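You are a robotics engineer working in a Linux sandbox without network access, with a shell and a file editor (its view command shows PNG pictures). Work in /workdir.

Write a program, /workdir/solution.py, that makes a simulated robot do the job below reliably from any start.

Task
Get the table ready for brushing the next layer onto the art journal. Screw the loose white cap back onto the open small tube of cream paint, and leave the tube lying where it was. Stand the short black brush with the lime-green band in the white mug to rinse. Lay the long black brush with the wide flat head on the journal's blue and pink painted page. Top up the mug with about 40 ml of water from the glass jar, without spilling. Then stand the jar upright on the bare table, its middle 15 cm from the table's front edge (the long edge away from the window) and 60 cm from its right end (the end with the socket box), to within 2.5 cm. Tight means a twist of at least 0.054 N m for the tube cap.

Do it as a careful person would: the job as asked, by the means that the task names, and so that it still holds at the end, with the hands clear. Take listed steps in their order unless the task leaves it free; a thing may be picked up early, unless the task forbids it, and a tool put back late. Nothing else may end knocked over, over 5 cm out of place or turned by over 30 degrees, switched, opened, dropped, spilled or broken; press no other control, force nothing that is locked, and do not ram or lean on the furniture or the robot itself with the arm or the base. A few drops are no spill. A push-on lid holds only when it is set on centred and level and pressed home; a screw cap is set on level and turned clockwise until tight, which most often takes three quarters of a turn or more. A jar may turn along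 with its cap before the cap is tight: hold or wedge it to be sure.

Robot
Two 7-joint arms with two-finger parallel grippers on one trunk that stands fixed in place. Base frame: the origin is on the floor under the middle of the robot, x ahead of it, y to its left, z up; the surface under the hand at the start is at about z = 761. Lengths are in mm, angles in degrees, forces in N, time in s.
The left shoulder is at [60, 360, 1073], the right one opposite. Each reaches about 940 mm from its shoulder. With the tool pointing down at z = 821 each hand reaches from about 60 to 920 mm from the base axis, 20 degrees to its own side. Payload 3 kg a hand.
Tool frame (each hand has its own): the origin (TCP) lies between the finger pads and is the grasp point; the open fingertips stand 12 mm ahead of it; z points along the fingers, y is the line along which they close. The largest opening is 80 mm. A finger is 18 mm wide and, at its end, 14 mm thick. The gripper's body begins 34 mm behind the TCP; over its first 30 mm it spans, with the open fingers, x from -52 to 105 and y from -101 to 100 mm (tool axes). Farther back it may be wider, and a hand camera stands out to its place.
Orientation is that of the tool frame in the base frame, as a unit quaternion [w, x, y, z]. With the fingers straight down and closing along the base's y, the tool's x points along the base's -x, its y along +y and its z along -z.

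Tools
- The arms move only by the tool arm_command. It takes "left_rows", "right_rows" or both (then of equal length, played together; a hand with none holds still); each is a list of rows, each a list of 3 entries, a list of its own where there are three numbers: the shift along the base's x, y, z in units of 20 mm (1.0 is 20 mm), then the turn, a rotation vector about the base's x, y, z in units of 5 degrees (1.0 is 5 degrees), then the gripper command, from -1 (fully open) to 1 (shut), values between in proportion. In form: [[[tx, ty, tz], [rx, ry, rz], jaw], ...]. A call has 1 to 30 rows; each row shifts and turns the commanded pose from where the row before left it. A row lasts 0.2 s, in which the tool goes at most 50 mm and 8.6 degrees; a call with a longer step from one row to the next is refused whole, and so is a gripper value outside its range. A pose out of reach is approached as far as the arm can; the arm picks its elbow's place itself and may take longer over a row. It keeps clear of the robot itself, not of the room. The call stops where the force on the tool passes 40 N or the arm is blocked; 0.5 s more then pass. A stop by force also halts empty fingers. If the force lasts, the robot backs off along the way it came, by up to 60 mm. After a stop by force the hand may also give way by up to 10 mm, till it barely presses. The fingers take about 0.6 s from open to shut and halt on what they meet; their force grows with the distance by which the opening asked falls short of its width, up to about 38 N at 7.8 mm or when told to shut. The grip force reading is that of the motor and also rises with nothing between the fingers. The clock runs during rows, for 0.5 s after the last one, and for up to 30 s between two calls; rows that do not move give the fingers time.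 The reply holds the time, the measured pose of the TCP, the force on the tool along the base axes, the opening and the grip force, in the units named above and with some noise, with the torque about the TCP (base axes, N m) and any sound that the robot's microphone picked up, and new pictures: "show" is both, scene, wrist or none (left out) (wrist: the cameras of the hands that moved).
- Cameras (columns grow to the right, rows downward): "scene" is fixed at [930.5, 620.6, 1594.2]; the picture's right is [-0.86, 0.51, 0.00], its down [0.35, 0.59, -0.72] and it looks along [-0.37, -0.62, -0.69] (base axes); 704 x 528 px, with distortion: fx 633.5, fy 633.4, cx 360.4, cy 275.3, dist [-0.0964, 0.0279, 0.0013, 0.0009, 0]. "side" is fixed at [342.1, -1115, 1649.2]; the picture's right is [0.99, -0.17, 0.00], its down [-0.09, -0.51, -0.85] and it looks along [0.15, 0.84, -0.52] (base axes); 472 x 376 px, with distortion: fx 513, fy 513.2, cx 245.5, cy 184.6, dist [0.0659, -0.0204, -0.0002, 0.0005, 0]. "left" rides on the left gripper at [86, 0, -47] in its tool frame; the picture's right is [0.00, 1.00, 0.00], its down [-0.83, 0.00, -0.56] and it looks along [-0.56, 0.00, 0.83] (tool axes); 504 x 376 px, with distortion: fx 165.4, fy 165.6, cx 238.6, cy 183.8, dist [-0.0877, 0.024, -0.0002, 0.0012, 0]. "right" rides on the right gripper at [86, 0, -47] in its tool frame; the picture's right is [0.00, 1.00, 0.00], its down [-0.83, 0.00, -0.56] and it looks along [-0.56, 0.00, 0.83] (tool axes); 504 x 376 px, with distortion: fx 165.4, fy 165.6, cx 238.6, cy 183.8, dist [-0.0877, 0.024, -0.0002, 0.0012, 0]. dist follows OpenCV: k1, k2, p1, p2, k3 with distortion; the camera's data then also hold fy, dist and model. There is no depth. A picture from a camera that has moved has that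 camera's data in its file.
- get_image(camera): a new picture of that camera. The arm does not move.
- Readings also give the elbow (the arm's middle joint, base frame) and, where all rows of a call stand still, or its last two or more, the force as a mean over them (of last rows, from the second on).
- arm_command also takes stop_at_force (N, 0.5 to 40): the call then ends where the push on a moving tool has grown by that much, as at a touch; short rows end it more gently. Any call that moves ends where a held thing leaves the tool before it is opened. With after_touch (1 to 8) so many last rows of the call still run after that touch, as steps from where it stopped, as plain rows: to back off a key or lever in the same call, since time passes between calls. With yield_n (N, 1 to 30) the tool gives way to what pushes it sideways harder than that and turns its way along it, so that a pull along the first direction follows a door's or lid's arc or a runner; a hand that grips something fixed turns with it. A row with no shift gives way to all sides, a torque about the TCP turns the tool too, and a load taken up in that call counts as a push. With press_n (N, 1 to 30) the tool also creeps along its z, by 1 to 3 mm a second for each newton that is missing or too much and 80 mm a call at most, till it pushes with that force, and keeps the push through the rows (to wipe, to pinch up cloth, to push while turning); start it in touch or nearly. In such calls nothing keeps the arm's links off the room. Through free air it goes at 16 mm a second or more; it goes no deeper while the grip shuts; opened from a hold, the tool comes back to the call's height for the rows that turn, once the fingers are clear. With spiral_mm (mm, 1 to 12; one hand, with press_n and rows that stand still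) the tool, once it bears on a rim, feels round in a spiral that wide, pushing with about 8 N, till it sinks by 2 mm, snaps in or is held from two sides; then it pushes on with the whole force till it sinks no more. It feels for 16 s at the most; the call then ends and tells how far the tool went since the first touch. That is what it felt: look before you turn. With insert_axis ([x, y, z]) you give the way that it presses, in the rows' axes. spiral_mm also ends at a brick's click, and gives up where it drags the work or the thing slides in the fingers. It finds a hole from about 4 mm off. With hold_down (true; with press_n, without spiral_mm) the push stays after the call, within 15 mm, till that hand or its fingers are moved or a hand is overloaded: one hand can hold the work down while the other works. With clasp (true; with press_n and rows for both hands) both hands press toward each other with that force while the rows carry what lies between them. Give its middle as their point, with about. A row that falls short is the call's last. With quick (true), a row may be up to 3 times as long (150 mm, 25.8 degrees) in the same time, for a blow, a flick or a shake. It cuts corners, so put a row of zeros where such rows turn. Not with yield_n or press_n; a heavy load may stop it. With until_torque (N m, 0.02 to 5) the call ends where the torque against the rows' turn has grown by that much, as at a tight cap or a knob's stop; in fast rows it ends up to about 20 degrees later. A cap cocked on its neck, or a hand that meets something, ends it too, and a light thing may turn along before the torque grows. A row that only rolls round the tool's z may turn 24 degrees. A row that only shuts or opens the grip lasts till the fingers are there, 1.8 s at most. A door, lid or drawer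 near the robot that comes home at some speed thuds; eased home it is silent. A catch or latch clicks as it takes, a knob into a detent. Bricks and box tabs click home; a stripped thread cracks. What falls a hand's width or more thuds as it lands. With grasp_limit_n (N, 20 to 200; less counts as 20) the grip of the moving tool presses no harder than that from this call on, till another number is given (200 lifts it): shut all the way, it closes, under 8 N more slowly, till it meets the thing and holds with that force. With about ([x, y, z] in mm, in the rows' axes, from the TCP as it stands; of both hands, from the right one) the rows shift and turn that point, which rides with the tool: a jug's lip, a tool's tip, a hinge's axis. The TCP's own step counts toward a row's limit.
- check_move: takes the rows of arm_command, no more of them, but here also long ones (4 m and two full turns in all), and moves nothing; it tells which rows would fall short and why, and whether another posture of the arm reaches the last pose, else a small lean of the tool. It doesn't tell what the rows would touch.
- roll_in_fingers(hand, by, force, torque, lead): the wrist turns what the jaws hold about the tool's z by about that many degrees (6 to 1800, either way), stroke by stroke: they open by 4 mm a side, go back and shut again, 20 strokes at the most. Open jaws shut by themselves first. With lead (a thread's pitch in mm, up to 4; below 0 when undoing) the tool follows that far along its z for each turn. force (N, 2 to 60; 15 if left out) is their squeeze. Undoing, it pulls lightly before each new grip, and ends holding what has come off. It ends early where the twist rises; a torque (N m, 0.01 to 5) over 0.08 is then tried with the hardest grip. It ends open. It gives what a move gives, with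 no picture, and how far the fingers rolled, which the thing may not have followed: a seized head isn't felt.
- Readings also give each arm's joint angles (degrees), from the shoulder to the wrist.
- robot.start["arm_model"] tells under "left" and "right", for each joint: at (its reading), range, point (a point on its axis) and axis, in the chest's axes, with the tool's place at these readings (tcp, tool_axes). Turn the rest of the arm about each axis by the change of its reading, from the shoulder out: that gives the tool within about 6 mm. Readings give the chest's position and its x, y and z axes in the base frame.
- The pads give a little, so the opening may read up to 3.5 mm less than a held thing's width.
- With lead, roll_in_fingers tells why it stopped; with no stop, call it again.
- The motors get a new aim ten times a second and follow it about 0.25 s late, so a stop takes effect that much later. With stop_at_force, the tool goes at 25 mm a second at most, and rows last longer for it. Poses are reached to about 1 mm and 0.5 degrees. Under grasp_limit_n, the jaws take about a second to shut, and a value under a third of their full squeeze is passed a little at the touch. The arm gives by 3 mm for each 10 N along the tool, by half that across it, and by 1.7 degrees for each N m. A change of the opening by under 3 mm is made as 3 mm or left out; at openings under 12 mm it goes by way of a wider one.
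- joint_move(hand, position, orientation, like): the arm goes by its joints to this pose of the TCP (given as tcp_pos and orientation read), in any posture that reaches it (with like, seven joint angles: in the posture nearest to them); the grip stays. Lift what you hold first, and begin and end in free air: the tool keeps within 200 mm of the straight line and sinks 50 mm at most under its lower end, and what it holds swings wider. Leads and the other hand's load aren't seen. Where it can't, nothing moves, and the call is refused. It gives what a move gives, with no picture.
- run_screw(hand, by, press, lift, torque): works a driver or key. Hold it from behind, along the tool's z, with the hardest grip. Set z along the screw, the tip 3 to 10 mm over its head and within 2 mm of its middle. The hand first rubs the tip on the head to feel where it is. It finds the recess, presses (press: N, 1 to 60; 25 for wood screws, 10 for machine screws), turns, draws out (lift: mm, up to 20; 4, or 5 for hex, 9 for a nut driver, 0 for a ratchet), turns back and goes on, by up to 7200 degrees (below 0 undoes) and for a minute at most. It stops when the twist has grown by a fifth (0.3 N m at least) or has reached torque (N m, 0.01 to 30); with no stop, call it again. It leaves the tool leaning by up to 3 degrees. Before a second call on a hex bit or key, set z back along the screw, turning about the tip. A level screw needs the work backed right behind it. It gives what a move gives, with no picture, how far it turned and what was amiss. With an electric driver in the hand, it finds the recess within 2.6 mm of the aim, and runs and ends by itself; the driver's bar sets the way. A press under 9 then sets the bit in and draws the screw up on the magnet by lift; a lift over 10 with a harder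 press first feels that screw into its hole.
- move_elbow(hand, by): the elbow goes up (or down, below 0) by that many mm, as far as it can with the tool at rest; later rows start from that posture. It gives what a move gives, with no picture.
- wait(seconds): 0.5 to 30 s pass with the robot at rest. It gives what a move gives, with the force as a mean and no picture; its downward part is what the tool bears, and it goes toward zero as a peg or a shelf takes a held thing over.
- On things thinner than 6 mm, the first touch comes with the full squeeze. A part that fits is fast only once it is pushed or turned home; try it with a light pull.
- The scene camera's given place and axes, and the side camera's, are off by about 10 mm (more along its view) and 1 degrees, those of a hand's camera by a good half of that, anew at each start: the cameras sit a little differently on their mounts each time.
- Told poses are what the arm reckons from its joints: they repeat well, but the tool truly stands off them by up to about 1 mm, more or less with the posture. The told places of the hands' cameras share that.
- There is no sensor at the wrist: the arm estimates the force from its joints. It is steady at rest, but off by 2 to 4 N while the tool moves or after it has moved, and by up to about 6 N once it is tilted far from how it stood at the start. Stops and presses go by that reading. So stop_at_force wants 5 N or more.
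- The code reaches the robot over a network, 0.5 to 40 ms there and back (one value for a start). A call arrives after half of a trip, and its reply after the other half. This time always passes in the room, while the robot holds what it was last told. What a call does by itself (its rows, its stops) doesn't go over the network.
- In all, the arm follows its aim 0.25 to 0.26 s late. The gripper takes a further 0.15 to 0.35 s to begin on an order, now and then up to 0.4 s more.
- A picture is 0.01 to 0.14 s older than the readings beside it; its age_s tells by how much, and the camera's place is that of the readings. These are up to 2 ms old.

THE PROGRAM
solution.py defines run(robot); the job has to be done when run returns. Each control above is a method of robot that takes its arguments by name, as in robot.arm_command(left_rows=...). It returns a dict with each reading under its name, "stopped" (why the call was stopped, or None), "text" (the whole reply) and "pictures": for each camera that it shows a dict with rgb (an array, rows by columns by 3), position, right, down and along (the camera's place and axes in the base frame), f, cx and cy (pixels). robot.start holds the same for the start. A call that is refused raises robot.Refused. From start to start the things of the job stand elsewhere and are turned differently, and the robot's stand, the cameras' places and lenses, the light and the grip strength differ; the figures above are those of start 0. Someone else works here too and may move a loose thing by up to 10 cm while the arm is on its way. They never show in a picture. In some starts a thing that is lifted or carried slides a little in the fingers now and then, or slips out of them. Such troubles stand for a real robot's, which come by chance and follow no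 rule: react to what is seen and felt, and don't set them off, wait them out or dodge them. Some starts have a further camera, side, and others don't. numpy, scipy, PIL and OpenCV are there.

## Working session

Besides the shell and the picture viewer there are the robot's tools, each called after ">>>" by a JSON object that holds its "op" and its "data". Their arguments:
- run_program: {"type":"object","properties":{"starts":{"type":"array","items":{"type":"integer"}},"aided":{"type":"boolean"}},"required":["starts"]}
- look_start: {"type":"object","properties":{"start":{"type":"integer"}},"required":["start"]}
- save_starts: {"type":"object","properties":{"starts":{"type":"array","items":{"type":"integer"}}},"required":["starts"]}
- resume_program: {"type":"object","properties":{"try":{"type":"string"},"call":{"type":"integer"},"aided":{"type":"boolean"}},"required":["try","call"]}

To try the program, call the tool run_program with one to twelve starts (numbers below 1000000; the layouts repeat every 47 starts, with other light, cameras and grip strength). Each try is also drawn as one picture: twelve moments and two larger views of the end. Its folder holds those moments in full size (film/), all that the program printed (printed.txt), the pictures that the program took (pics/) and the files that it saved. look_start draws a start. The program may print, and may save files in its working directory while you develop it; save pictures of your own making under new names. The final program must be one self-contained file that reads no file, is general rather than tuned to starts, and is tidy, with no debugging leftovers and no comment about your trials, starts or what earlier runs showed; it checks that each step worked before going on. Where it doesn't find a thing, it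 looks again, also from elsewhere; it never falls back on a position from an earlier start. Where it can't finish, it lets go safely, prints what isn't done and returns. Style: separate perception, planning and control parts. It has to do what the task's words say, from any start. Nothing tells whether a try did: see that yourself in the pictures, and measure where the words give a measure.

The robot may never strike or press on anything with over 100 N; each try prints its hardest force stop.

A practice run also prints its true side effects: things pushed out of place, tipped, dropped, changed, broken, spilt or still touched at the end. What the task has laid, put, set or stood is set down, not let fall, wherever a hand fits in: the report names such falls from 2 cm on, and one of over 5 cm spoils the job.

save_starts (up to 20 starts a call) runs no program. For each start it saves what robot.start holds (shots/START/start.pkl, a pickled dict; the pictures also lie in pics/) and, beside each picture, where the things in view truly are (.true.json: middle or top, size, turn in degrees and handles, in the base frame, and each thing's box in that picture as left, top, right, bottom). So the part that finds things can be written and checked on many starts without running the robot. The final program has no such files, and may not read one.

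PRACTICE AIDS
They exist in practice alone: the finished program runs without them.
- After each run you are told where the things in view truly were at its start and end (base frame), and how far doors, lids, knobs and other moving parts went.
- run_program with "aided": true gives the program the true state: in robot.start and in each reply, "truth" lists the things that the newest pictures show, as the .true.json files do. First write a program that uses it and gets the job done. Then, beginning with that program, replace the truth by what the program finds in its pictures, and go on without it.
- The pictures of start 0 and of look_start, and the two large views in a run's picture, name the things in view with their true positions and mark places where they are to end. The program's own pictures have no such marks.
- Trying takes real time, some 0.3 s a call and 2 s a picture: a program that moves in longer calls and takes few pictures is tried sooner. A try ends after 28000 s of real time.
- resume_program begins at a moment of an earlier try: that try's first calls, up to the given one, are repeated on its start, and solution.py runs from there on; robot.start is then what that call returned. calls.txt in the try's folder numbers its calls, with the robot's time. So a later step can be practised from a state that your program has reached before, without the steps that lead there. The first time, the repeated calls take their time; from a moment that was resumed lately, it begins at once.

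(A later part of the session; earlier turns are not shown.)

```bash
cd /workdir && sed -n 1,440p src/p3_planning.py
```

```text
# ======================================================================================
# Planning
# ======================================================================================

TRAVEL_HEIGHT = 330.0
FINGER_TIP, FINGER_HALF_WIDTH, FINGER_THICKNESS = 12.0, 9.0, 14.0
CAP_GRIP_HEIGHT, TUBE_GRIP_HEIGHT, TUBE_GRIP_AHEAD = 13.5, 14.5, 18.0
NECK_IN_HAND = np.array([TUBE_GRIP_AHEAD - TUBE_LENGTH / 2, 0.0, 1.2])
CAPPING_YAW = 100.0
CAPPING_AXES = tool_axes(CAPPING_YAW)
LEANING_TILT, LEANING = 20.0, {"back": 40.0, "least": 70.0}
POURING_TILTS = {"brim": 38.0, "flowing": 62.0, "peak": 84.0}
ELBOW_SWING = np.array([-0.7, 0, 1, 0, -0.8, 0, 0])
PEERING_HEIGHT = 55.0
WEIR_RATE, WEIR_HOLDS_BACK = 0.00206, 6.0
JAR_GRIP_HEIGHT, JAR_NECK_GRIP_HEIGHT, JAR_LIFTS = 84.0, 124.5, (34.0, 115.0)


def box_points(low, high, spacing):
    axes = [np.linspace(a, b, int(np.ceil((b - a) / spacing)) + 1) for a, b in zip(low, high)]
    points = np.stack(combinations(*axes), -1)
    return points[((points == low) | (points == high)).any(1)]


HAND_BODY = np.vstack([box_points([-24, -102, -100], [24, 102, -34], 24),
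                       box_points([-52, -22, -85], [-26, 22, -34], 26),
                       box_points([62, -24, -95], [106, 24, -34], 24)]
                      + [ring(52, z, 12) for z in (-110, -140, -170)])
ARM_BALL = np.vstack([ring(62, 0, 12), ring(44, -44, 8), [[0, 0, -62]]])
JAR_SHELL = np.vstack([ring(JAR_RADIUS, z, 16) for z in (0, 24, 48, 72, 96)]
                      + [ring(JAR_NECK, z, 16) for z in (112, JAR_HEIGHT)])


def finger_points(opening):
    inner = opening / 2
    one = np.vstack([box_points([-FINGER_HALF_WIDTH, inner, -8], [FINGER_HALF_WIDTH, inner + FINGER_THICKNESS, FINGER_TIP], 10),
                     box_points([-10, inner, -34], [10, inner + 26, -20], 20)])
    return np.vstack([one, one * [1, -1, 1]])


POURING_HAND = np.vstack([HAND_BODY, finger_points(2 * JAR_RADIUS)])


class Arm:
    """Kinematics of one arm, for many postures at once."""

    def __init__(self, model, chest, side):
        self.side = side
        self.rest = np.radians(model["at"])
        self.low, self.high = np.radians(model["range"]).T
        self.points = carried(chest, np.array(model["point"]))
        self.axes = unit(model["axis"]) @ chest[:3, :3].T
        self.tool = chest @ pose(model["tcp"], Rotation.from_matrix(np.transpose(model["tool_axes"])).as_matrix())
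        self.cross = np.array([np.cross(np.eye(3), axis) for axis in self.axes])
        self.shoulder = self.points[0]

    def forward(self, q):
        """The tool's pose and each joint's point and axis."""
        axes, origin = np.tile(np.eye(3), (len(q), 1, 1)), np.zeros((len(q), 3))
        joints, spins = [], []
        for angle, point, axis, cross in zip((q - self.rest).T[..., None, None], self.points, self.axes, self.cross):
            joints.append(axes @ point + origin)
            spins.append(axes @ axis)
            axes = axes @ (np.eye(3) + np.sin(angle) * cross + (1 - np.cos(angle)) * (cross @ cross))
            origin = joints[-1] - axes @ point
        return pose(origin, axes) @ self.tool, np.stack(joints, 1), np.stack(spins, 1)

    def approach(self, q, goal, rounds):
        """Least joint motion towards the goal, as the robot makes it; joint limits are not applied."""
        lever = 200.0
        for remaining in range(rounds, -1, -1):
            tool, joints, spins = self.forward(q)
            shift, spin = difference(tool, goal)
            error = np.hstack([shift, lever * np.radians(spin)])
            if not remaining:
                return q, np.linalg.norm(error, axis=1), joints
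            rates = np.concatenate([np.cross(spins, tool[:, None, :3, 3] - joints), lever * spins], 2)
            damping = np.eye(6) * (25 + 0.02 * (error ** 2).sum(1))[:, None, None]
            step = (rates @ np.linalg.solve(np.swapaxes(rates, 1, 2) @ rates + damping, error[..., None]))[..., 0]
            q = q + step * np.minimum(1, 0.4 / np.abs(step).max(1).clip(1e-9))[:, None]

    def postures(self, goals, swivels=0.0, twists=0.0):
        """One posture for each goal, found from an elbow swung sideways by the swivel and a twisted forearm."""
        q = np.tile([0.0, 40, 0, 95, 0, 50, 0], (len(goals), 1))
        q[:, 0], q[:, 4] = yaw_of(goals[:, :3, 3] - self.shoulder), twists
        q = np.radians(q + np.multiply.outer(swivels, ELBOW_SWING))
        facing = np.swapaxes(self.forward(q)[0][:, :3, :3], 1, 2) @ goals[:, :3, :3]
        q[:, 6] = np.arctan2(facing[:, 1, 0] - facing[:, 0, 1], facing[:, 0, 0] + facing[:, 1, 1])
        q, error, _ = self.approach(q, goals, 22)
        middle = (self.low + self.high) / 2
        return middle + np.radians(wrap(np.degrees(q - middle))), error

    def strain(self, q, joints):
        """Cost of nearing a joint limit, full stretch, full fold or the trunk; infinite beyond them."""
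        room, elbow = np.degrees(np.minimum(q - self.low, self.high - q)), np.degrees(q[:, 3])
        room[:, 3] = np.minimum(elbow - 30, room[:, 3] - 6)
        inward = (200 - joints[:, 3, 1] * np.sign(self.shoulder[1])).clip(0)
        cost = ((1 - room / 15).clip(0) ** 2).sum(1) * 4 + ((elbow - 143).clip(0) / 10) ** 2 + (inward / 100) ** 2
        return np.where(room.min(1) < 2, np.inf, cost)

    def reaches(self, goals):
        """Whether upper arm and forearm are long enough for these tool poses."""
        elbow, wrist = self.points[3], self.points[5]
        x, y, z = carried(np.linalg.inv(self.tool), wrist[None])[0]
        shoulder = np.einsum("...i,...ij->...j", self.shoulder - goals[..., :3, 3], goals[..., :3, :3])
        needed = np.hypot(np.hypot(shoulder[..., 0], shoulder[..., 1]) - np.hypot(x, y), shoulder[..., 2] - z)
        return needed < np.linalg.norm(elbow - self.shoulder) + np.linalg.norm(wrist - elbow) - 1.5


class Relief:
    """Heights of all that stands on the table, grown sideways and upwards by ever wider margins."""
    GRID = Grid(160, 1120, -720, 720, 2.0)
    MARGINS = ((4.0, 2.0), (8.0, 5.0), (16.0, 10.0))
    CLUTTER_DOUBT = 8.0

    def __init__(self, scene, without=()):
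        self.xy = self.GRID.points(0)[..., :2]
        self.height = np.zeros(self.GRID.shape, np.float32)
        for name, spot in scene.things.items():
            if name not in without:
                self.add_thing(name, spot)
        if scene.standing_brush is not None and "short brush" not in without:
            foot, top = scene.standing_brush - UP * TABLE
            self.add_rod((foot + top) / 2 + UP * 6, top + UP * 6, 8)
        clutter = 0 * self.height if scene.clutter is None else scene.clutter[CLUTTER_GRID.cells(self.xy)]
        certain = np.maximum(self.height, clutter - self.CLUTTER_DOUBT)
        self.height = np.maximum(self.height, clutter)
        self.grown = [self.grow(certain, 0, 0)] + [self.grow(self.height, *margin) for margin in self.MARGINS]

    def add_thing(self, name, spot):
        if name == "page":
            self.lift(on_page(spot, self.xy, -3), PAGE_HEIGHT)
        elif name == "mug":
            self.add_rod(spot.point(MUG_HEIGHT), spot.point(MUG_HEIGHT), MUG_RADIUS)
            self.add_rod(spot.point(MUG_HEIGHT - 8), spot.point(MUG_HEIGHT - 14, MUG_HANDLE - 8), 9)
        elif name == "jar":
            self.add_rod(spot.point(JAR_HEIGHT), spot.point(JAR_HEIGHT), JAR_RADIUS)
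        elif name == "cap":
            self.add_rod(spot.point(CAP_HEIGHT), spot.point(CAP_HEIGHT), CAP_RADIUS)
        elif name == "tipped cap":
            self.add_rod(spot.point(2 * CAP_RADIUS), spot.point(2 * CAP_RADIUS), CAP_RADIUS)
        elif name == "tube":
            self.add_rod(spot.point(15, 20 - TUBE_LENGTH / 2), spot.point(38, TUBE_LENGTH / 2 - 15), 22)
        else:
            half, radius = BRUSH_LENGTH[name] / 2, BRUSH_RADIUS[name]
            self.add_rod(spot.point(2 * radius + 1, -half), spot.point(2 * radius + 1, half), radius + 1)

    def add_rod(self, a, b, radius):
        span, offset = (b - a)[:2], self.xy - a[:2]
        share = (offset @ span / max(span @ span, 1e-9)).clip(0, 1)
        self.lift(np.linalg.norm(offset - share[..., None] * span, axis=-1) <= radius, a[2] + share * (b[2] - a[2]))

    def lift(self, where, height):
        self.height = np.maximum(self.height, np.where(where, height, 0)).astype(np.float32)

    def grow(self, height, sideways, upwards):
        size = 2 * int(sideways / self.GRID.step) + 1
        grown = cv2.dilate(height, cv2.getStructuringElement(cv2.MORPH_ELLIPSE, (size, size)))
        return np.where(grown > 0, grown + upwards + TABLE, -np.inf)

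    def risk(self, points, costs, floor):
        """For each set of points, the cost of the narrowest margin that it enters."""
        cells, z = self.GRID.cells(points), points[..., 2]
        risk = np.where((z < TABLE + floor).any(-1), np.inf, 0.0)
        for grown, cost in zip(self.grown, costs):
            risk = np.maximum(risk, np.where((z < grown[cells]).any(-1), cost, 0.0))
        return risk

    def hand_risk(self, poses, opening):
        return (self.risk(carried(poses, HAND_BODY), (np.inf, 8, 3, 0.8), 9)
                + self.risk(carried(poses, finger_points(opening)), (np.inf, 1.5, 0.5, 0), 0))

    def load_risk(self, poses, load):
        return self.risk(carried(poses, load), (np.inf, 1, 0.3, 0), -3)

    def arm_risk(self, joints):
        elbow, wrist, flange = joints[:, 3], joints[:, 4], joints[:, 6]
        balls = np.stack([flange, wrist] + [wrist + (elbow - wrist) * share for share in (0.2, 0.4, 0.7, 1.0)], 1)
        return self.risk((balls[:, :, None] + ARM_BALL).reshape(len(joints), -1, 3), (np.inf, np.inf, np.inf, 2), 10)

    def is_free(self, points):
        return np.isinf(self.grown[-1][self.GRID.cells(points)]).all(-1)


@dataclass
class Options:
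    """Many routes of one shape for one arm: named tool poses in order, and what each route costs."""
    arm: Arm
    poses: dict
    cost: np.ndarray
    opening: float
    tightest: str
    load: np.ndarray = None
    loaded: tuple = ()
    notes: dict = field(default_factory=dict)
    twists: tuple = (0.0,)
    drifts: tuple = ()

    def subset(self, chosen):
        return replace(self, poses=entries(self.poses, chosen), cost=self.cost[chosen], notes=entries(self.notes, chosen),
                       load=None if self.load is None else self.load[chosen])

    def risk(self, relief, poses, names):
        risk = relief.hand_risk(poses, self.opening)
        return risk + relief.load_risk(poses, self.load) if set(names) <= set(self.loaded) else risk

    def screened(self, relief):
        """The routes whose named poses are near enough and clear, cheapest first."""
        options = self.subset(np.all([self.arm.reaches(p) for p in self.poses.values()], 0) & np.isfinite(self.cost))
        risk = np.zeros(len(options.cost))
        for name in sorted(self.poses, key=lambda name: name != self.tightest):
            risk = np.maximum(risk, options.risk(relief, options.poses[name], [name]))
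            options, risk = options.subset(np.isfinite(risk)), risk[np.isfinite(risk)]
        return options.subset(np.argsort(options.cost + risk, kind="stable"))

    def traced(self, relief, q, names):
        """Follows the named poses from the postures q; gives the postures at each and the worst cost on the way."""
        postures, worst = {names[0]: q}, np.zeros(len(q))
        for a, b in zip(names, names[1:]):
            shift, spin = difference(self.poses[a], self.poses[b])
            steps = int(max(np.linalg.norm(shift, axis=1).max() / 30, np.linalg.norm(spin, axis=1).max() / 10)) + 1
            for share in np.arange(1, steps + 1) / steps:
                goals = between(self.poses[a], self.poses[b], share)
                q, error, joints = self.arm.approach(q, goals, 4)
                cost = self.arm.strain(q, joints) + relief.arm_risk(joints) + self.risk(relief, goals, [a, b])
                worst = np.maximum(worst, np.where(error > 2, np.inf, cost))
            postures[b] = q
        return postures, worst

    def cost_if_drifting(self, relief, q):
        """The worst cost, up to a bound, should the elbow stand swung aside by the drifts from the postures q."""
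        names, worst = list(self.poses), np.zeros(len(q))
        for drift in self.drifts:
            swung = self.arm.approach(q + np.radians(drift * ELBOW_SWING), self.poses[names[0]], 4)[0]
            worst = np.maximum(worst, self.traced(relief, swung, names)[1])
        return worst.clip(None, 5)


@dataclass
class Route:
    """One chosen route, with the arm's posture at each named pose."""
    side: str
    poses: dict
    postures: dict
    cost: float
    opening: float
    notes: dict


def entries(table, index):
    return {name: column[index] for name, column in table.items()}


def feasible_routes(options, relief, posture=None, batches=4, size=60):
    """Traces the most promising options. With a posture the routes begin in it, else in the best of several."""
    options, routes = options.screened(relief), []
    names = list(options.poses)
    pivot = 0 if posture is not None else names.index(options.tightest)
    if posture is None and len(options.cost):
        options = options.subset(np.arange(min(len(options.cost), 1500)))
        options = options.subset(options.arm.postures(options.poses[options.tightest], np.zeros(len(options.cost)))[1] < 12)
    for first in range(0, min(len(options.cost), batches * size), size):
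        if routes and min(route.cost for route in routes) < options.cost[first] + 1:
            break
        index = np.arange(first, min(first + size, len(options.cost)))
        if posture is None:
            index, swivels, twists = combinations(index, [-70.0, -35.0, 0.0, 35.0, 70.0], options.twists)
            q, error = options.arm.postures(options.poses[options.tightest][index], swivels, twists)
            usable = (error < 0.5) & np.isfinite(options.arm.strain(q, options.arm.forward(q)[1]))
            index, q = index[usable], q[usable]
        else:
            q = np.tile(posture, (len(index), 1))
        if not len(index):
            continue
        batch = options.subset(index)
        earlier, cost_before = batch.traced(relief, q, names[pivot::-1])
        later, cost_after = batch.traced(relief, q, names[pivot:])
        cost = np.maximum(cost_before, cost_after)
        usable = np.isfinite(cost)
        if usable.any():
            cost[usable] = np.maximum(cost[usable], batch.subset(usable).cost_if_drifting(relief, earlier[names[0]][usable]))
        cost += batch.cost
        routes += [Route(options.arm.side, entries(batch.poses, i), entries(earlier | later, i), cost[i], options.opening,
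                         entries(batch.notes, i))
                   for i in np.flatnonzero(usable)]
    return sorted(routes, key=lambda route: route.cost)


def eased_steps(path, shift, spin):
    """Poses along straight lines through the path, at most this far apart, with a gentle start and end."""
    poses = []
    for a, b in zip(path, path[1:]):
        length = max(np.linalg.norm(part) / most for part, most in zip(difference(a, b), (shift, spin)))
        pace = np.ones(int(length) + 1 + 2 * (length > 2))
        pace[[0, -1]] = 0.5
        poses += [between(a, b, share) for share in np.cumsum(pace) / pace.sum()]
    return poses


def parking_pose(arm):
    outward = np.sign(arm.shoulder[1])
    return pose(arm.shoulder * [1, 1, 0] + [290, 170 * outward, TABLE + TRAVEL_HEIGHT + 20], tool_axes(20 * outward))


def detour(start, goal):
    """Postures on the way between two others. The hand stays high ahead of the shoulder while the upper arm rolls."""
    rolls, wrists = np.degrees([[start[2], 0, goal[2]], np.linspace(start[6], goal[6], 3)])
    return np.radians([[-roll, 15, roll, 110 - 15 * np.cos(np.radians(roll)), 0, 70, wrist] for roll, wrist in zip(rolls, wrists)])


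def overhead(arm, poses, height):
    """Easy poses at the given height, from which the hand can come down to these poses."""
    offset = poses[..., :3, 3] - arm.shoulder
    distance = np.linalg.norm(offset[..., :2], axis=-1, keepdims=True)
    position = arm.shoulder + offset * distance.clip(330, 700) / distance
    position[..., 2] = height
    fingers = poses[..., :3, 2]
    lean = np.degrees(np.arccos((-fingers[..., 2]).clip(-1, 1)))
    return pose(position, turn(unit(np.cross(UP, fingers)), 0.4 * lean) @ poses[..., :3, :3])


def descent(arm, final, approach):
    """The poses by which a hand comes from travel height to a final pose."""
    above = shifted(approach, UP * 90)
    return {"entry": overhead(arm, above, TABLE + TRAVEL_HEIGHT), "above": above, "near": approach, "final": final}


def cheapest(route_lists):
    return min(itertools.chain(*route_lists), key=lambda route: route.cost, default=None)


def cost_with_load(route):
    """With a load in the hand, it is hard to swing into a posture whose upper arm is rolled over."""
    return route.cost + 2 * (abs(route.postures["entry"][2]) > np.pi / 2)


def with_sequel(routes, kind_of, sequel):
    """The route that is cheapest together with the one that the sequel, a planner, finds to follow it."""
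    best, tried = None, set()
    for route in sorted(routes, key=lambda route: route.cost):
        if kind_of(route) in tried:
            continue
        if len(tried) > (12 if best else 40) or best and route.cost + 1 > best.cost:
            break
        tried.add(kind_of(route))
        following = sequel(route)
        if following and (best is None or route.cost + following.cost < best.cost):
            best = replace(route, cost=route.cost + following.cost)
    return best


def posture_kind(route, stage):
    return route.side, *np.degrees(route.postures[stage]) // 20


def waiting_pose(scene):
    """Where the right hand waits with the cap, low over the bare table."""
    return pose([scene.jar_goal.x + 25, -190, TABLE + 55], tool_axes(40))


def neck_viewpoints(neck):
    """Tool poses from which the camera sees the upright neck past the held cap."""
    axes = tool_axes(CAPPING_YAW + np.array([-60.0, 55, 0]))
    return pose(neck - axes @ [30.0, 0, 34], axes)


def plan_cap_grip(arm, scene):
    yaw, = combinations(np.arange(-120.0, 181, 15))
    grips = pose(scene.things["cap"].point(TABLE + CAP_GRIP_HEIGHT), tool_axes(yaw))
    poses = descent(arm, grips, shifted(grips, UP * 45))
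    neck = np.array([scene.jar_goal.x + 60, 60, TABLE + 200])
    later = {"waiting": waiting_pose(scene)} | {f"view {i}": stop for i, stop in enumerate(neck_viewpoints(neck))}
    poses |= {"lifted": poses["near"]} | {name: np.tile(stop, (len(yaw), 1, 1)) for name, stop in later.items()}
    return cheapest([feasible_routes(Options(arm, poses, np.abs(yaw - 20) / 180, 56, "final"), Relief(scene, ["cap"]))])


def plan_cap_return(arm, scene, start, posture):
    """Brings the held cap from where it is down to the bare table."""
    yaw, aside = combinations(np.arange(-180.0, 180, 20), [0.0, -60, 60])
    finals = pose((waiting_pose(scene)[:3, 3] + aside[:, None] * Y_AXIS) * [1, 1, 0] + UP * (TABLE + CAP_GRIP_HEIGHT), tool_axes(yaw))
    starts = np.tile(start, (len(yaw), 1, 1))
    poses = {"start": starts, "clear": shifted(starts, UP * 30), "over": shifted(finals, UP * (start[2, 3] + 30 - finals[0, 2, 3])),
             "near": shifted(finals, UP * 40), "final": finals}
    cost = np.linalg.norm(difference(starts, finals)[1], axis=1) / 180 + np.abs(aside) / 60
    return cheapest([feasible_routes(Options(arm, poses, cost, 56, "final"), Relief(scene), posture)])


def plan_cap_laying(arms, scene):
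    """Takes a cap that stands on its rim, and tips it far enough to settle on a face."""
    cap, relief = scene.things["tipped cap"], Relief(scene, ["tipped cap"])
    flip, pitch, swing = combinations([0.0, 180], [-18.0, -10, 0], [58.0, 50, 42])
    grips, laid = (pose(cap.point(TABLE + CAP_RADIUS + 0.5), tool_axes(cap.yaw + flip, lean, 180)) for lean in (pitch, pitch + swing))
    later = {"lifted": shifted(grips, UP * 12), "tipped": shifted(laid, UP * 12), "laid": laid, "away": shifted(laid, UP * 50)}
    return cheapest(feasible_routes(Options(arm, descent(arm, grips, shifted(grips, UP * 50)) | later, (58 - swing) / 8, 56, "final"), relief)
                    for arm in arms.values())


def plan_cap_offering(arms, scene):
    """The right hand takes an upturned cap and holds it out, with its closed end towards the left hand."""
    yaw, x, height, roll = combinations(np.arange(-120.0, 181, 30), [60.0, 120], [160.0, 200], np.arange(0.0, 360, 45))
    grips = pose(scene.things["cap"].point(TABLE + CAP_GRIP_HEIGHT), tool_axes(yaw))
    offered = pose(np.stack([scene.jar_goal.x + x, 0 * x, TABLE + height], -1), tool_axes(90, 90, roll))
    poses = descent(arms["right"], grips, shifted(grips, UP * 45)) | {
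        "lifted": shifted(grips, UP * 45), "raised": shifted(grips, UP * (height[:, None] - CAP_GRIP_HEIGHT)),
        "offered": offered, "withdrawn": shifted(offered, -100 * offered[:, :3, 2])}
    cost = np.linalg.norm(difference(grips, offered)[1], axis=1) / 90 + height / 100
    return with_sequel(feasible_routes(Options(arms["right"], poses, cost, 56, "final"), Relief(scene, ["cap"])),
                       lambda route: route.poses["offered"].tobytes(),
                       lambda route: plan_cap_taking(arms["left"], scene, route.poses["offered"]))


def plan_cap_taking(arm, scene, offered):
    """Grips the offered cap from the other side, the fingers crossing those that hold it."""
    finals = offered @ pose(UP * (2 * CAP_GRIP_HEIGHT - CAP_HEIGHT), turn(UP, [90.0, -90]) @ TOOL_DOWN)
    options = Options(arm, descent(arm, finals, shifted(finals, -80 * finals[:, :3, 2])), np.zeros(2), 60, "final")
    return with_sequel(feasible_routes(options, Relief(scene, ["cap"])), lambda route: posture_kind(route, "final"),
                       lambda route: plan_cap_return(arm, scene, route.poses["final"], route.postures["final"]))


def tube_grip(tube):
    return pose(tube.point(TABLE + TUBE_GRIP_HEIGHT, TUBE_GRIP_AHEAD), tool_axes(tube.yaw, TUBE_SLOPE))


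def tube_transfer(level, other, round_about):
    """Two poses between a hold of the level tube and another hold of it, and the cost of that way round."""
    yaw = yaw_of(level[:, :3, 1]) - 90
    way = wrap(yaw_of(other[:, :3, 1]) - 90 - yaw)
    way = way - 360 * np.sign(way) * round_about
    pitch = np.degrees(np.arccos((-other[:, 2, 2]).clip(-1, 1)))
    turned, tipped = (pose((level + share * (other - level))[:, :3, 3] * [1, 1, 0] + UP * height[:, None], tool_axes(yaw + share * way, lean))
                      for share, lean, height in ((0.45, TUBE_SLOPE, level[:, 2, 3] + 15), (0.8, pitch / 2, other[:, 2, 3])))
    return turned, tipped, np.where(np.abs(way) < 300, np.abs(way) / 180, np.inf)


def tube_options(arm, poses, cost, held):
    """Routes with the tube; held is the tool's pose as seen from the plain grip of tube_grip."""
    held = np.broadcast_to(held, (len(cost), 4, 4))
    crimp = carried(np.linalg.inv(held), np.array([[TUBE_GRIP_AHEAD + TUBE_LENGTH / 2, y, 0] for y in (-26, 0, 26)]))
    return Options(arm, poses, cost, 66, "final", crimp, ("lifted", "turned", "tipped", "shown"), {"held": held})
```

```bash
cd /workdir && sed -n 440,868p src/p3_planning.py
```

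```text
def plan_tube_grip(arm, scene):
    """Takes the tube and holds it neck up over the bare table, the fingers towards the other arm."""
    x, y, height, yaw, round_about = combinations([60.0, 20, 100], [0.0, 60, 120], [150.0, 175, 200], [-90.0, -75, -105], [0, 1])
    shown = pose(np.stack([scene.jar_goal.x + x, y, TABLE + height], -1), tool_axes(yaw, 90))
    grips = np.tile(tube_grip(scene.things["tube"]), (len(x), 1, 1))
    near = shifted(grips, UP * 55)
    turned, tipped, cost = tube_transfer(near, shown, round_about)
    poses = descent(arm, grips, near) | {"lifted": near, "turned": turned, "tipped": tipped, "shown": shown}
    cost = cost + np.abs(x - 60) / 80 + np.abs(y - 40) / 150 + (height - 150) / 60 + np.abs(yaw + 90) / 30
    return cheapest([feasible_routes(tube_options(arm, poses, cost, np.eye(4)), Relief(scene, ["tube"]))])


def plan_tube_return(arm, scene, start, posture, held, home):
    starts, finals = np.tile(start @ np.linalg.inv(held), (2, 1, 1)), np.tile(tube_grip(home), (2, 1, 1))
    near = shifted(finals, UP * 55)
    turned, tipped, cost = tube_transfer(near, starts, np.arange(2))
    poses = {"start": starts, "tipped": tipped, "turned": turned, "near": near, "final": finals}
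    options = tube_options(arm, {name: plain @ held for name, plain in poses.items()}, cost, held)
    return cheapest([feasible_routes(options, Relief(scene, ["tube"]), posture)])


def plan_tube_laying(arm, scene, held, home):
    """Brings the held tube down to its home from travel height."""
    finals = (tube_grip(home) @ held)[None]
    options = tube_options(arm, descent(arm, finals, shifted(finals, UP * 55)), np.zeros(1), held)
    return cheapest([feasible_routes(options, Relief(scene, ["tube"]))])


def plan_tube_shift(arms, scene, home):
    """Takes a strayed tube in any way that lets the hand lay it back at its home."""
    lean, roll = combinations([0.0, 18, -18, 33, -33], [0.0, 180])
    held = pose(-UP * np.abs(lean)[:, None] / 10, turn([0, 1, 0], lean) @ turn(UP, roll))
    grips, relief, routes = tube_grip(scene.things["tube"]) @ held, Relief(scene, ["tube"]), []
    for arm in arms.values():
        poses = descent(arm, grips, shifted(grips, UP * 55)) | {"lifted": shifted(grips, UP * 55)}
        routes += feasible_routes(tube_options(arm, poses, np.abs(lean) / 20, held), relief)
    return with_sequel(routes, lambda route: posture_kind(route, "lifted"),
                       lambda route: plan_tube_return(arms[route.side], scene, route.poses["lifted"], route.postures["lifted"],
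                                                      route.notes["held"], home))


def brush_grip(scene, name, shape):
    """Pinches of a lying brush, one for each row of shape: distance from the tip, pitch, roll, cant and skew.

    Also gives where the brush's tip and end then are in the tool frame, and the way to a close journal edge.
    """
    brush, length, radius = scene.things[name], BRUSH_LENGTH[name], BRUSH_RADIUS[name]
    reach, pitch, roll, cant, skew = shape.T
    page = scene.things["page"]
    floor = TABLE + PAGE_HEIGHT * on_page(page, brush.point(0.0))
    opening = brush_opening(np.abs(skew).max())
    axes = turn(brush.along, cant) @ tool_axes(brush.yaw, pitch, roll)
    lowest = (finger_points(opening) @ np.swapaxes(axes, 1, 2))[..., 2].min(1)
    upward = turn(brush.along, cant) @ UP
    position = brush.point(floor + radius, length / 2 - reach) + upward * ((0.8 - radius - lowest) / upward[:, 2])[:, None]
    held = carried(np.linalg.inv(pose(position, axes)), brush.point(floor + radius, [length / 2, -length / 2]))
    outward = heading(brush.yaw + 90) * np.sign((page.point(0.0) - position) @ heading(brush.yaw + 90))[:, None]
    along, gaps = combinations([-FINGER_HALF_WIDTH, FINGER_HALF_WIDTH], np.arange(0, 30, 0.25))
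    blocked = on_page(page, position[:, None] + along[:, None] * brush.along + gaps[:, None] * outward[:, None], 1.0)
    slack = np.where(blocked & (floor == TABLE), gaps, np.inf).min(1) - FINGER_THICKNESS - radius
    squeeze = (opening / 2 - radius - 0.45 * slack).clip(0, opening / 2 - radius + 0.5)
    return pose(position - outward * squeeze[:, None], turn(UP, skew) @ axes), held, outward * (squeeze > 2)[:, None]


def brush_opening(skew):
    return 22.0 + 0.4 * abs(skew)


def shove_by_turning(relief, grips, held, skew):
    """How far a brush may push something aside as a skewed pinch turns it."""
    rod = carried(grips, rod_points(held))
    travel = np.linalg.norm(rod - grips[:, None, :3, 3], axis=-1) * abs(np.radians(skew))
    return (travel * (relief.grown[1][relief.GRID.cells(rod)] > TABLE + 2 * PAGE_HEIGHT)).max(1)


def misses_near(scene, grips, skew):
    """How often a pinch like each of these has failed."""
    places = np.reshape([place for place, its_skew in scene.missed_pinches if its_skew == skew], (-1, 3))
    return (np.linalg.norm(grips[:, None, :3, 3] - places, axis=-1) < 22).sum(1)


def brush_grip_options(arm, scene, relief, name, from_tip, cost_of, skew):
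    shape = np.stack(combinations(from_tip, [0.0, -12, 12, -22, 22, -30, 30, -37, 37, -44, 44], [0.0, 180],
                                  np.array([0.0, -1.3, 1.3]) * BRUSH_RADIUS[name], [skew]), -1)
    grips, held, _ = brush_grip(scene, name, shape)
    riding_up = (np.abs(shape[:, 1]) > 15) * ((np.abs(shape[:, 1]) + abs(skew) - 60).clip(0) / 15) ** 2
    cost = cost_of(shape[:, 0]) + (shape[:, 1] / 25) ** 2 + np.abs(shape[:, 3]) / 4 + (skew / 20) ** 2 + riding_up
    misses = misses_near(scene, grips, skew)
    cost += shove_by_turning(relief, grips, held, skew) / 8 + 6 * misses
    by_corners = (shape[:, 1] != 0) & (shape[:, 0] > BRUSH_LENGTH[name] - 45)
    return Options(arm, descent(arm, grips, shifted(grips, UP * 40)), cost, brush_opening(skew), "final",
                   notes={"held": held, "shape": shape, "skew": shape[:, 4], "misses": misses, "by corners": by_corners})


def rod_points(ends):
    return ends[..., :1, :] + np.linspace(0, 1, 24)[:, None] * (ends[..., 1:, :] - ends[..., :1, :])


def brush_hull(name, held):
    """Points round a held brush, in the tool frame."""
    return (rod_points(held)[:, None] + points_at(0, [-2.6, 2.6], [-1.6, 1.6]) * BRUSH_RADIUS[name]).reshape(-1, 3)


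def laying_routes(arm, scene, name, held, middles, yaws, cost):
    """Ways to lay a held brush level with its middle at one of the given points, the best first."""
    along = unit(held[0] - held[1])
    across = unit(np.array([0.0, 1, 0]) - along * along[1])
    normal = np.cross(along, across)
    sign = -np.sign(normal[2])
    axes = turn(UP, yaws) @ np.stack([along, across * sign, normal * sign])
    finals = pose(middles + UP * BRUSH_RADIUS[name] - axes @ held.mean(0), axes)
    lowest = carried(finals, finger_points(10))[..., 2].min(1)
    finals = shifted(finals, UP * (middles[:, 2] + 0.8 - lowest).clip(0)[:, None])
    options = Options(arm, descent(arm, finals, shifted(finals, UP * 40)), cost, 24, "final",
                      np.tile(rod_points(held), (len(cost), 1, 1)), ("entry", "above", "near", "final"),
                      {"middle": middles, "yaw": yaws})
    return sorted(feasible_routes(options, Relief(scene, [name])), key=cost_with_load)


def laid_spot(route):
    return Spot(*route.notes["middle"][:2], route.notes["yaw"])


def aside_routes(arm, scene, name, held):
    """Ways to lay a brush on the bare table near the robot, where it is easy to take again."""
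    yaw, x, y = combinations([0.0, 30, -30, 60, -60, 90, -90], [40.0, 0], [0.0, 60, -60, -120])
    middles = scene.jar_goal.point(TABLE) + np.stack([x, y, 0 * x], -1)
    footprints = middles[:, None] + np.linspace(-125, 125, 14)[:, None] * heading(yaw)[:, None]
    cost = np.where(Relief(scene, [name]).is_free(footprints), np.abs(yaw) / 90 + np.abs(y) / 100, np.inf)
    return laying_routes(arm, scene, name, held, middles, yaw, cost)


def plan_laying_aside(arm, scene, name, held):
    return next(iter(aside_routes(arm, scene, name, held)), None)


def plan_regrip(arms, side, scene, held, azimuth_costs):
    """Lays the short brush aside, if possible where it can then be taken well for standing it in the mug."""
    routes, tried = aside_routes(arms[side], scene, "short brush", held), []
    for route in routes:
        if laid_spot(route) not in tried and len(tried) < 20:
            tried.append(laid_spot(route))
            grip = plan_short_brush_grip(arms, replace(scene, things=scene.things | {"short brush": tried[-1]}), azimuth_costs)
            if grip and grip.cost < 10 and not grip.notes["misses"]:
                return route
    return next(iter(routes), None)


def plan_laying_on_page(arm, scene, held):
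    page = scene.things["page"]
    slant, flip, aside = combinations([27.0, -27, 15, -15, 0], [0.0, 180], [0.0, -15, 15])
    middles = page.point(TABLE + PAGE_HEIGHT) + aside[:, None] * heading(page.yaw + 90)
    cost = (27 - np.abs(slant)) / 20 + np.abs(aside) / 10
    return next(iter(laying_routes(arm, scene, "long brush", held, middles, page.yaw + slant + flip, cost)), None)


def plan_head_touch(arms, scene):
    """Lowers the shut fingers onto the ferrule of the laid long brush, which settles its head flat."""
    brush, relief = scene.things["long brush"], Relief(scene, ["long brush"])
    swerve, pitch, roll = combinations(np.arange(0.0, 360, 45), [0.0, 10, 20, 32], [0.0, 180])
    axes = tool_axes(brush.yaw + swerve, pitch, roll)
    tips = np.array([[x, 0, FINGER_TIP] for x in (-FINGER_HALF_WIDTH, FINGER_HALF_WIDTH)]) @ np.swapaxes(axes, 1, 2)
    contact = np.where(pitch[:, None] > 0, tips[np.arange(len(tips)), tips[..., 2].argmin(1)], tips.mean(1))
    finals = pose(brush.point(TABLE + PAGE_HEIGHT + 4, BRUSH_LENGTH["long brush"] / 2 - 25) - contact, axes)
    cost = pitch / 15 * (1 + 2 * (swerve % 180 > 0))
    return cheapest(feasible_routes(Options(arm, descent(arm, finals, shifted(finals, UP * 26)), cost, 0, "final"), relief)
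                    for arm in arms.values())


def leaning_brush(scene, azimuth, lean):
    """The tip and the end of the short brush in the mug, with its tip near the wall that it leans away from."""
    foot = scene.things["mug"].point(TABLE + MUG_FLOOR + 3) - heading(azimuth) * (MUG_BORE - 13)
    axis = heading(azimuth) * np.sin(np.radians(lean))[..., None] + UP * np.cos(np.radians(lean))[..., None]
    return np.stack([foot, foot + axis * BRUSH_LENGTH["short brush"]], -2)


def standing_options(arm, scene, held, azimuth_costs):
    """Ways to stand the held short brush in the mug; azimuth_costs rates the sides that it may lean to."""
    index, lean, spin = combinations(np.arange(len(azimuth_costs)), [31.0, 24, 17, 11], np.arange(0.0, 360, 15))
    azimuth = index * 360.0 / len(azimuth_costs)
    ends = leaning_brush(scene, azimuth, lean)
    down, along = unit(ends[:, 0] - ends[:, 1]), unit(held[0] - held[1])
    across = unit(np.array([0.0, 1, 0]) - along * along[1])
    level = np.einsum("nij,nj->ni", turn(down, spin), heading(azimuth + 90))
    axes = np.stack([down, level, np.cross(down, level)], -1) @ np.stack([along, across, np.cross(along, across)])
    finals = pose(ends[:, 0] - axes @ held[0], axes)
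    centred = scene.things["mug"].point(TABLE + MUG_HEIGHT + 20) - ends[:, 0]
    near, clear = shifted(finals, centred), shifted(finals, -32 * axes[..., 2])
    inward = axes[..., 1] * np.sign(((arm.shoulder - ends[:, 1]) * axes[..., 1]).sum(1, keepdims=True))
    poses = {"entry": overhead(arm, near, TABLE + TRAVEL_HEIGHT + 30), "near": near, "final": finals,
             "clear": clear, "away": shifted(clear, UP * 90), "aside": shifted(clear, UP * 100 + inward * [80, 80, 0])}
    cost = azimuth_costs[index] + (31 - lean) / 10 + np.where(axes[:, 2, 2] > -0.1, np.inf, 1.5 * (1 + axes[:, 2, 2]))
    return Options(arm, poses, cost, 30, "final", np.tile(rod_points(held), (len(cost), 1, 1)), ("entry", "near"),
                   {"ends": ends, "azimuth": azimuth, "lean": lean})


def plan_standing(arm, scene, held, azimuth_costs, relief=None):
    relief = relief or Relief(scene, ["short brush"])
    return cheapest([feasible_routes(standing_options(arm, scene, held, azimuth_costs), relief)])


def plan_brush_grip(arms, scene, name, from_tip, cost_of, sequel, skews=(0.0,)):
    """The cheapest pinch of a brush, given a planner for what is then done with it."""
    relief = Relief(scene, [name])
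    routes = [route for arm in arms.values() for skew in skews
              for route in feasible_routes(brush_grip_options(arm, scene, relief, name, from_tip, cost_of, skew), relief, size=250)]
    return with_sequel([replace(route, cost=cost_with_load(route)) for route in routes],
                       lambda route: (route.side, *route.notes["shape"]),
                       lambda route: sequel(arms[route.side], route.notes["held"]))


def plan_short_brush_grip(arms, scene, azimuth_costs):
    """Takes the short brush near the end of its handle, so that it can be stood in the mug."""
    relief = Relief(scene, ["short brush"])
    return plan_brush_grip(arms, scene, "short brush", [152.0, 140, 162], lambda reach: abs(reach - 152) / 15,
                           lambda arm, held: plan_standing(arm, scene, held, azimuth_costs, relief))


def plan_any_brush_grip(arms, scene, name):
    """Takes an awkwardly placed brush wherever the fingers fit, to lay it aside."""
    return plan_brush_grip(arms, scene, name, [90.0, 70, 50, 30, 110, 130, 150], lambda reach: ((reach - 90) / 40) ** 2,
                           lambda arm, held: plan_laying_aside(arm, scene, name, held), (0, 20, -20, 35, -35, 48, -48, 60, -60))


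def plan_raking(arms, scene, name):
    """Draws a brush that lies across the limit of reach nearer, with one of the spread fingers set down behind it."""
    brush, relief, opening = scene.things[name], Relief(scene, [name]), 80.0
    side, slant, pitch, along, distance = combinations([90.0, -90], [4.0, -4, 30, -30], [15.0, 22, 30, 37],
                                                       [0.0, 15, -15, 30, -30, 45, -45], [75.0, 50, 30])
    outward, axes = heading(brush.yaw + side), tool_axes(brush.yaw + side + slant, pitch, 180)
    heels = points_at(-FINGER_HALF_WIDTH, [-opening / 2, opening / 2], FINGER_TIP) @ np.swapaxes(axes, 1, 2)
    far_heel = heels[np.arange(len(heels)), np.einsum("nki,ni->nk", heels, outward).argmax(1)]
    finals = pose(brush.point(TABLE + 0.8, along) + outward * 10 - far_heel, axes)
    drawn = shifted(finals, -outward * distance[:, None])
    rod = rod_points(brush.point(TABLE + BRUSH_RADIUS[name], np.array([0.5, -0.5]) * BRUSH_LENGTH[name]))
    cost = (pitch / 25) ** 2 + np.abs(along) / 30 + np.abs(slant) / 30 + (75 - distance) / 20

    def options(arm):
        poses = descent(arm, finals, shifted(finals, UP * 40)) | {"drawn": drawn, "lifted": shifted(drawn, UP * 110)}
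        nearer = ((finals[:, :3, 3] - arm.shoulder) * outward).sum(1) > 0
        return Options(arm, poses, np.where(nearer, cost, np.inf), opening, "final",
                       carried(np.linalg.inv(finals), rod), ("final", "drawn"))

    return cheapest(feasible_routes(options(arm), relief, size=100) for arm in arms.values())


def plan_long_brush_grip(arms, scene):
    return plan_brush_grip(arms, scene, "long brush", [110.0, 85, 135, 60, 160, 185], lambda reach: ((reach - 110) / 35) ** 2,
                           lambda arm, held: plan_laying_on_page(arm, scene, held), (0, 20, -20, 35, -35))


def jar_grips(yaw, pitch):
    """Tool poses on the jar's body with the camera on top, in the frame of the jar's base."""
    short = 4.0 + (90 - pitch) / 7
    return pose(UP * JAR_GRIP_HEIGHT - np.asarray(short)[..., None] * heading(yaw), tool_axes(yaw, pitch, 180))


def tipped_jar(scene, direction, tilt, in_jar, aside, back=14.0, least=20.0):
    """Tool poses that hold the jar's lip over the mug, as low as hand and jar can go.

    The jar's x axis points the way that it tips; in_jar is the tool's pose in the jar's frame.
    """
    lean = turn([0, 1, 0], tilt)
    offset = np.stack(np.broadcast_arrays(-back, aside, 0.0), -1)
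    tipped = pose(offset - lean @ JAR_LIP, lean)
    height = least
    for points in (carried(tipped, JAR_SHELL), carried(tipped @ in_jar, POURING_HAND)):
        over_mug = np.linalg.norm(points[..., :2], axis=-1) < MUG_RADIUS + 6
        height = np.maximum(height, 7 - np.where(over_mug, points[..., 2], np.inf).min(-1))
    return pose(scene.things["mug"].point(TABLE + MUG_HEIGHT + height), turn(UP, direction)) @ tipped @ in_jar


def pouring_options(arm, scene):
    """Ways to take the jar from the side and tip it over the mug by rolling the hand."""
    jar, mug = (scene.things[name].point(TABLE) for name in ("jar", "mug"))
    pitch, way, slant, oblique, aside = combinations(
        [76.0, 83, 90], [-1.0, 1], [0.0, -15, 15, -30, 30, -45, 45, -60, 60, -75, 75], [0.0, 15, 30], [0.0, 12])
    direction = yaw_of(mug - arm.shoulder) + slant + way * (90 - oblique)
    in_jar, sideways = jar_grips(-way * (90 - oblique), pitch), way * aside
    tipped = {"leaning": tipped_jar(scene, direction, 0 * pitch + LEANING_TILT, in_jar, sideways, **LEANING)}
    for name, tilt in POURING_TILTS.items():
        tipped[name] = tipped_jar(scene, direction, 0 * pitch + tilt, in_jar, sideways)
    fall = carried(tipped["flowing"] @ np.linalg.inv(in_jar), JAR_LIP[None])[:, 0, 2] - TABLE - MUG_HEIGHT
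    cost = np.abs(slant) / 90 + oblique / 60 + aside / 20 + (fall - 20) / 15
    index, swerve, lift = combinations(np.arange(len(cost)), [0.0, -20, 20, -40, 40, -60, 60, -85, 85], JAR_LIFTS)
    grips = shifted(jar_grips(yaw_of(jar - arm.shoulder) + swerve, pitch[index]), jar)
    forward, lifts = heading(yaw_of(grips[:, :3, 2])), lift[:, None] * UP
    near = shifted(grips, UP * 15 - 52 * forward)
    beside = pose(mug - 120 * heading(direction), turn(UP, direction)) @ in_jar
    poses = {"entry": overhead(arm, near, TABLE + TRAVEL_HEIGHT), "above": shifted(near, UP * 95 - 10 * forward),
             "near": near, "final": grips, "lifted": shifted(grips, lifts), "beside": shifted(beside[index], lifts)}
    return Options(arm, poses | entries(tipped, index), cost[index] + np.abs(swerve) / 60 + lift / 100, 80, "peak",
                   carried(np.linalg.inv(in_jar), JAR_SHELL)[index], ("lifted", "beside", *tipped),
                   entries({"direction": direction, "aside": sideways, "held": in_jar}, index),
                   twists=(0.0, 180.0), drifts=(-10.0, 10.0))


def with_jar_setting(arms, scene, routes, last):
    return with_sequel(routes, lambda route: posture_kind(route, last),
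                       lambda route: plan_jar_setting(arms[route.side], scene, route.poses[last], route.postures[last],
                                                      route.notes["held"], scene.jar_goal))


def pouring_routes(arms, scene, relief, **search):
    return [route for arm in arms.values() for route in feasible_routes(pouring_options(arm, scene), relief, **search)]


def plan_pouring(arms, scene):
    return with_jar_setting(arms, scene, pouring_routes(arms, scene, Relief(scene, ["jar"]), batches=8, size=120), "beside")


def plan_look_into_jar(arms, scene):
    """Brings a hand's camera straight over the jar's mouth."""
    eye, routes = scene.things["jar"].point(TABLE + JAR_HEIGHT + PEERING_HEIGHT), []
    for arm in arms.values():
        swerve, pitch = combinations(np.arange(-180.0, 180, 30), [0.0, 15, 30])
        axes = tool_axes(yaw_of(eye - arm.shoulder) + swerve, pitch, 180)
        finals = pose(eye - axes @ CAMERA_ON_TOOL, axes)
        routes.append(feasible_routes(Options(arm, descent(arm, finals, shifted(finals, UP * 30)), np.abs(pitch - 15) / 50, 80, "final"),
                                      Relief(scene)))
    return cheapest(routes)


def jar_waiting_spot(scene):
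    """Bare table beside the jar's goal, where the jar can stand until it has been poured from."""
    return Spot(scene.jar_goal.x + 45, scene.jar_goal.y - 45)


def fetching_routes(arms, scene, relief):
    """Ways to take a hemmed-in jar from above by its neck, to carry it to where it can be taken from the side."""
    jar, routes = scene.things["jar"].point(TABLE), []
    for arm in arms.values():
        swerve, pitch, lift = combinations(np.arange(-90.0, 91, 30), [20.0, 35, 50], JAR_LIFTS)
        axes = tool_axes(yaw_of(jar - arm.shoulder) + swerve, pitch)
        in_jar, grips = pose(UP * JAR_NECK_GRIP_HEIGHT, axes), pose(jar + UP * JAR_NECK_GRIP_HEIGHT, axes)
        poses = descent(arm, grips, shifted(grips, UP * 45)) | {"lifted": shifted(grips, UP * lift[:, None])}
        routes += feasible_routes(Options(arm, poses, np.abs(swerve) / 90 + lift / 100, 80, "final", notes={"held": in_jar}), relief)
    return routes


def plan_jar_fetching(arms, scene):
    return with_jar_setting(arms, scene, fetching_routes(arms, scene, Relief(scene, ["jar"])), "lifted")


def leaning_costs(scene, routes, count):
    """For each side to which the brush may lean in the mug, the cost of the best jar route that it leaves open."""
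    rods = rod_points(leaning_brush(scene, *combinations(np.arange(count) * 360.0 / count, [30.0, 38.0])))[:, 14::3]
    costs = np.full(count, 30.0)
    for route in sorted(routes, key=lambda route: route.cost):
        if route.cost > min(costs.max(), costs.min() + 4):
            break
        hand_and_jar = np.vstack([POURING_HAND, carried(np.linalg.inv(route.notes["held"]), JAR_SHELL)])
        swept = carried(np.array(list(route.poses.values())), hand_and_jar).reshape(-1, 3)
        gap = cKDTree(swept[swept[:, 2] < TABLE + 220]).query(rods)[0].reshape(count, -1).min(1)
        costs = np.minimum(costs, route.cost + ((55 - gap).clip(0) / 10) ** 2)
    return costs - costs.min()


def rate_leaning_sides(arms, scene, count=12):
    relief = Relief(scene, ["jar", "short brush"])
    routes = pouring_routes(arms, scene, relief, size=300)
    if routes:
        return leaning_costs(scene, routes, count)
    fetched = replace(scene, things=scene.things | {"jar": jar_waiting_spot(scene)})
    return (leaning_costs(scene, fetching_routes(arms, scene, relief), count)
            + leaning_costs(scene, pouring_routes(arms, fetched, relief, size=300), count))


def backed_off(grips):
    return shifted(grips, UP * 15 - 52 * grips[..., :3, 2])


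def plan_jar_setting(arm, scene, start, posture, in_jar, goal):
    """Carries the jar from where the hand is to the goal, upright and as low as it can."""
    yaw, bow, lift = combinations(np.arange(-180.0, 180, 15), [0.0, -120, 120], JAR_LIFTS)
    jar = start @ np.linalg.inv(in_jar)
    level = pose(jar[:3, 3] * [1, 1, 0] + UP * (TABLE + lift)[:, None], turn(UP, yaw_of(jar[:3, 0]))) @ in_jar
    finals = pose(goal.point(TABLE), turn(UP, yaw)) @ in_jar
    above = shifted(finals, UP * lift[:, None])
    midway = shifted(between(level, above, 0.5), bow[:, None] * unit(np.cross(UP, goal.point(0.0) - jar[:3, 3])))
    clear = backed_off(finals)
    poses = {"start": np.tile(start, (len(yaw), 1, 1)), "level": level, "midway": midway, "above": above, "final": finals,
             "clear": clear, "away": shifted(clear, UP * 95)}
    cost = np.linalg.norm(difference(level, finals)[1], axis=1) / 180 + np.abs(bow) / 200 + lift / 100
    load = np.tile(carried(np.linalg.inv(in_jar), JAR_SHELL), (len(yaw), 1, 1))
    options = Options(arm, poses, cost, 80, "final", load, ("level", "midway", "above", "final"))
    return cheapest([feasible_routes(options, Relief(scene, ["jar"]), posture, size=72)])


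def jar_volume(tilt, surface):
    """What the tilted jar holds below a level surface, given by its height over the middle of the base."""
    z = np.linspace(JAR_BORE[0][0], JAR_HEIGHT, 1000)
    radius, tilt = np.interp(z, *np.transpose(JAR_BORE)), np.radians(max(tilt, 0.01))
    cut = ((z * np.cos(tilt) - surface) / np.sin(tilt) / radius).clip(-1, 1)
    return float((radius ** 2 * (np.arccos(cut) - cut * np.sqrt(1 - cut ** 2))).mean() * (z[-1] - z[0]) / 1000)


def brimful(tilt):
    """What the jar holds at this tilt with the water just at the lip."""
    return jar_volume(tilt, JAR_HEIGHT * np.cos(np.radians(tilt)) - JAR_BORE[-1][1] * np.sin(np.radians(tilt)))


def brim_tilt(volume):
    return brentq(lambda tilt: brimful(tilt) - np.clip(volume, 15, brimful(15)), 10, 100)


def poured(volume, tilts):
    """What runs out while the jar goes through the tilts, one in each row; the flow grows with the square of the excess."""
    left = volume
    for tilt in tilts:
        excess = max(0.0, left - brimful(tilt) - WEIR_HOLDS_BACK)
        left -= excess - excess / (1 + WEIR_RATE * excess)
    return volume - left


def tilt_shortfall(volume, tilts, amount):
    """By how much the jar, giving way between the pads, has tipped less than the hand if only this amount ran out."""
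    lags = np.arange(0, 5.01, 0.1)
    return next((lag for lag in lags if poured(volume, tilts - lag) <= amount), lags[-1])


def pouring_tilts(volume, amount):
    """The tilt to start from, then one for each row of a brisk pour; a slow trickle would run down the glass."""
    rising, brim = np.array([-10, -4.5, 2.5]), brim_tilt(volume)
    envelope = np.r_[rising, [10.5] * int(amount / 6 + 1.5), rising[::-1]]
    peaks = np.arange(3, 10.6, 0.1)
    return min((brim + envelope.clip(None, peak) for peak in peaks), key=lambda tilts: abs(poured(volume, tilts) - amount))
```

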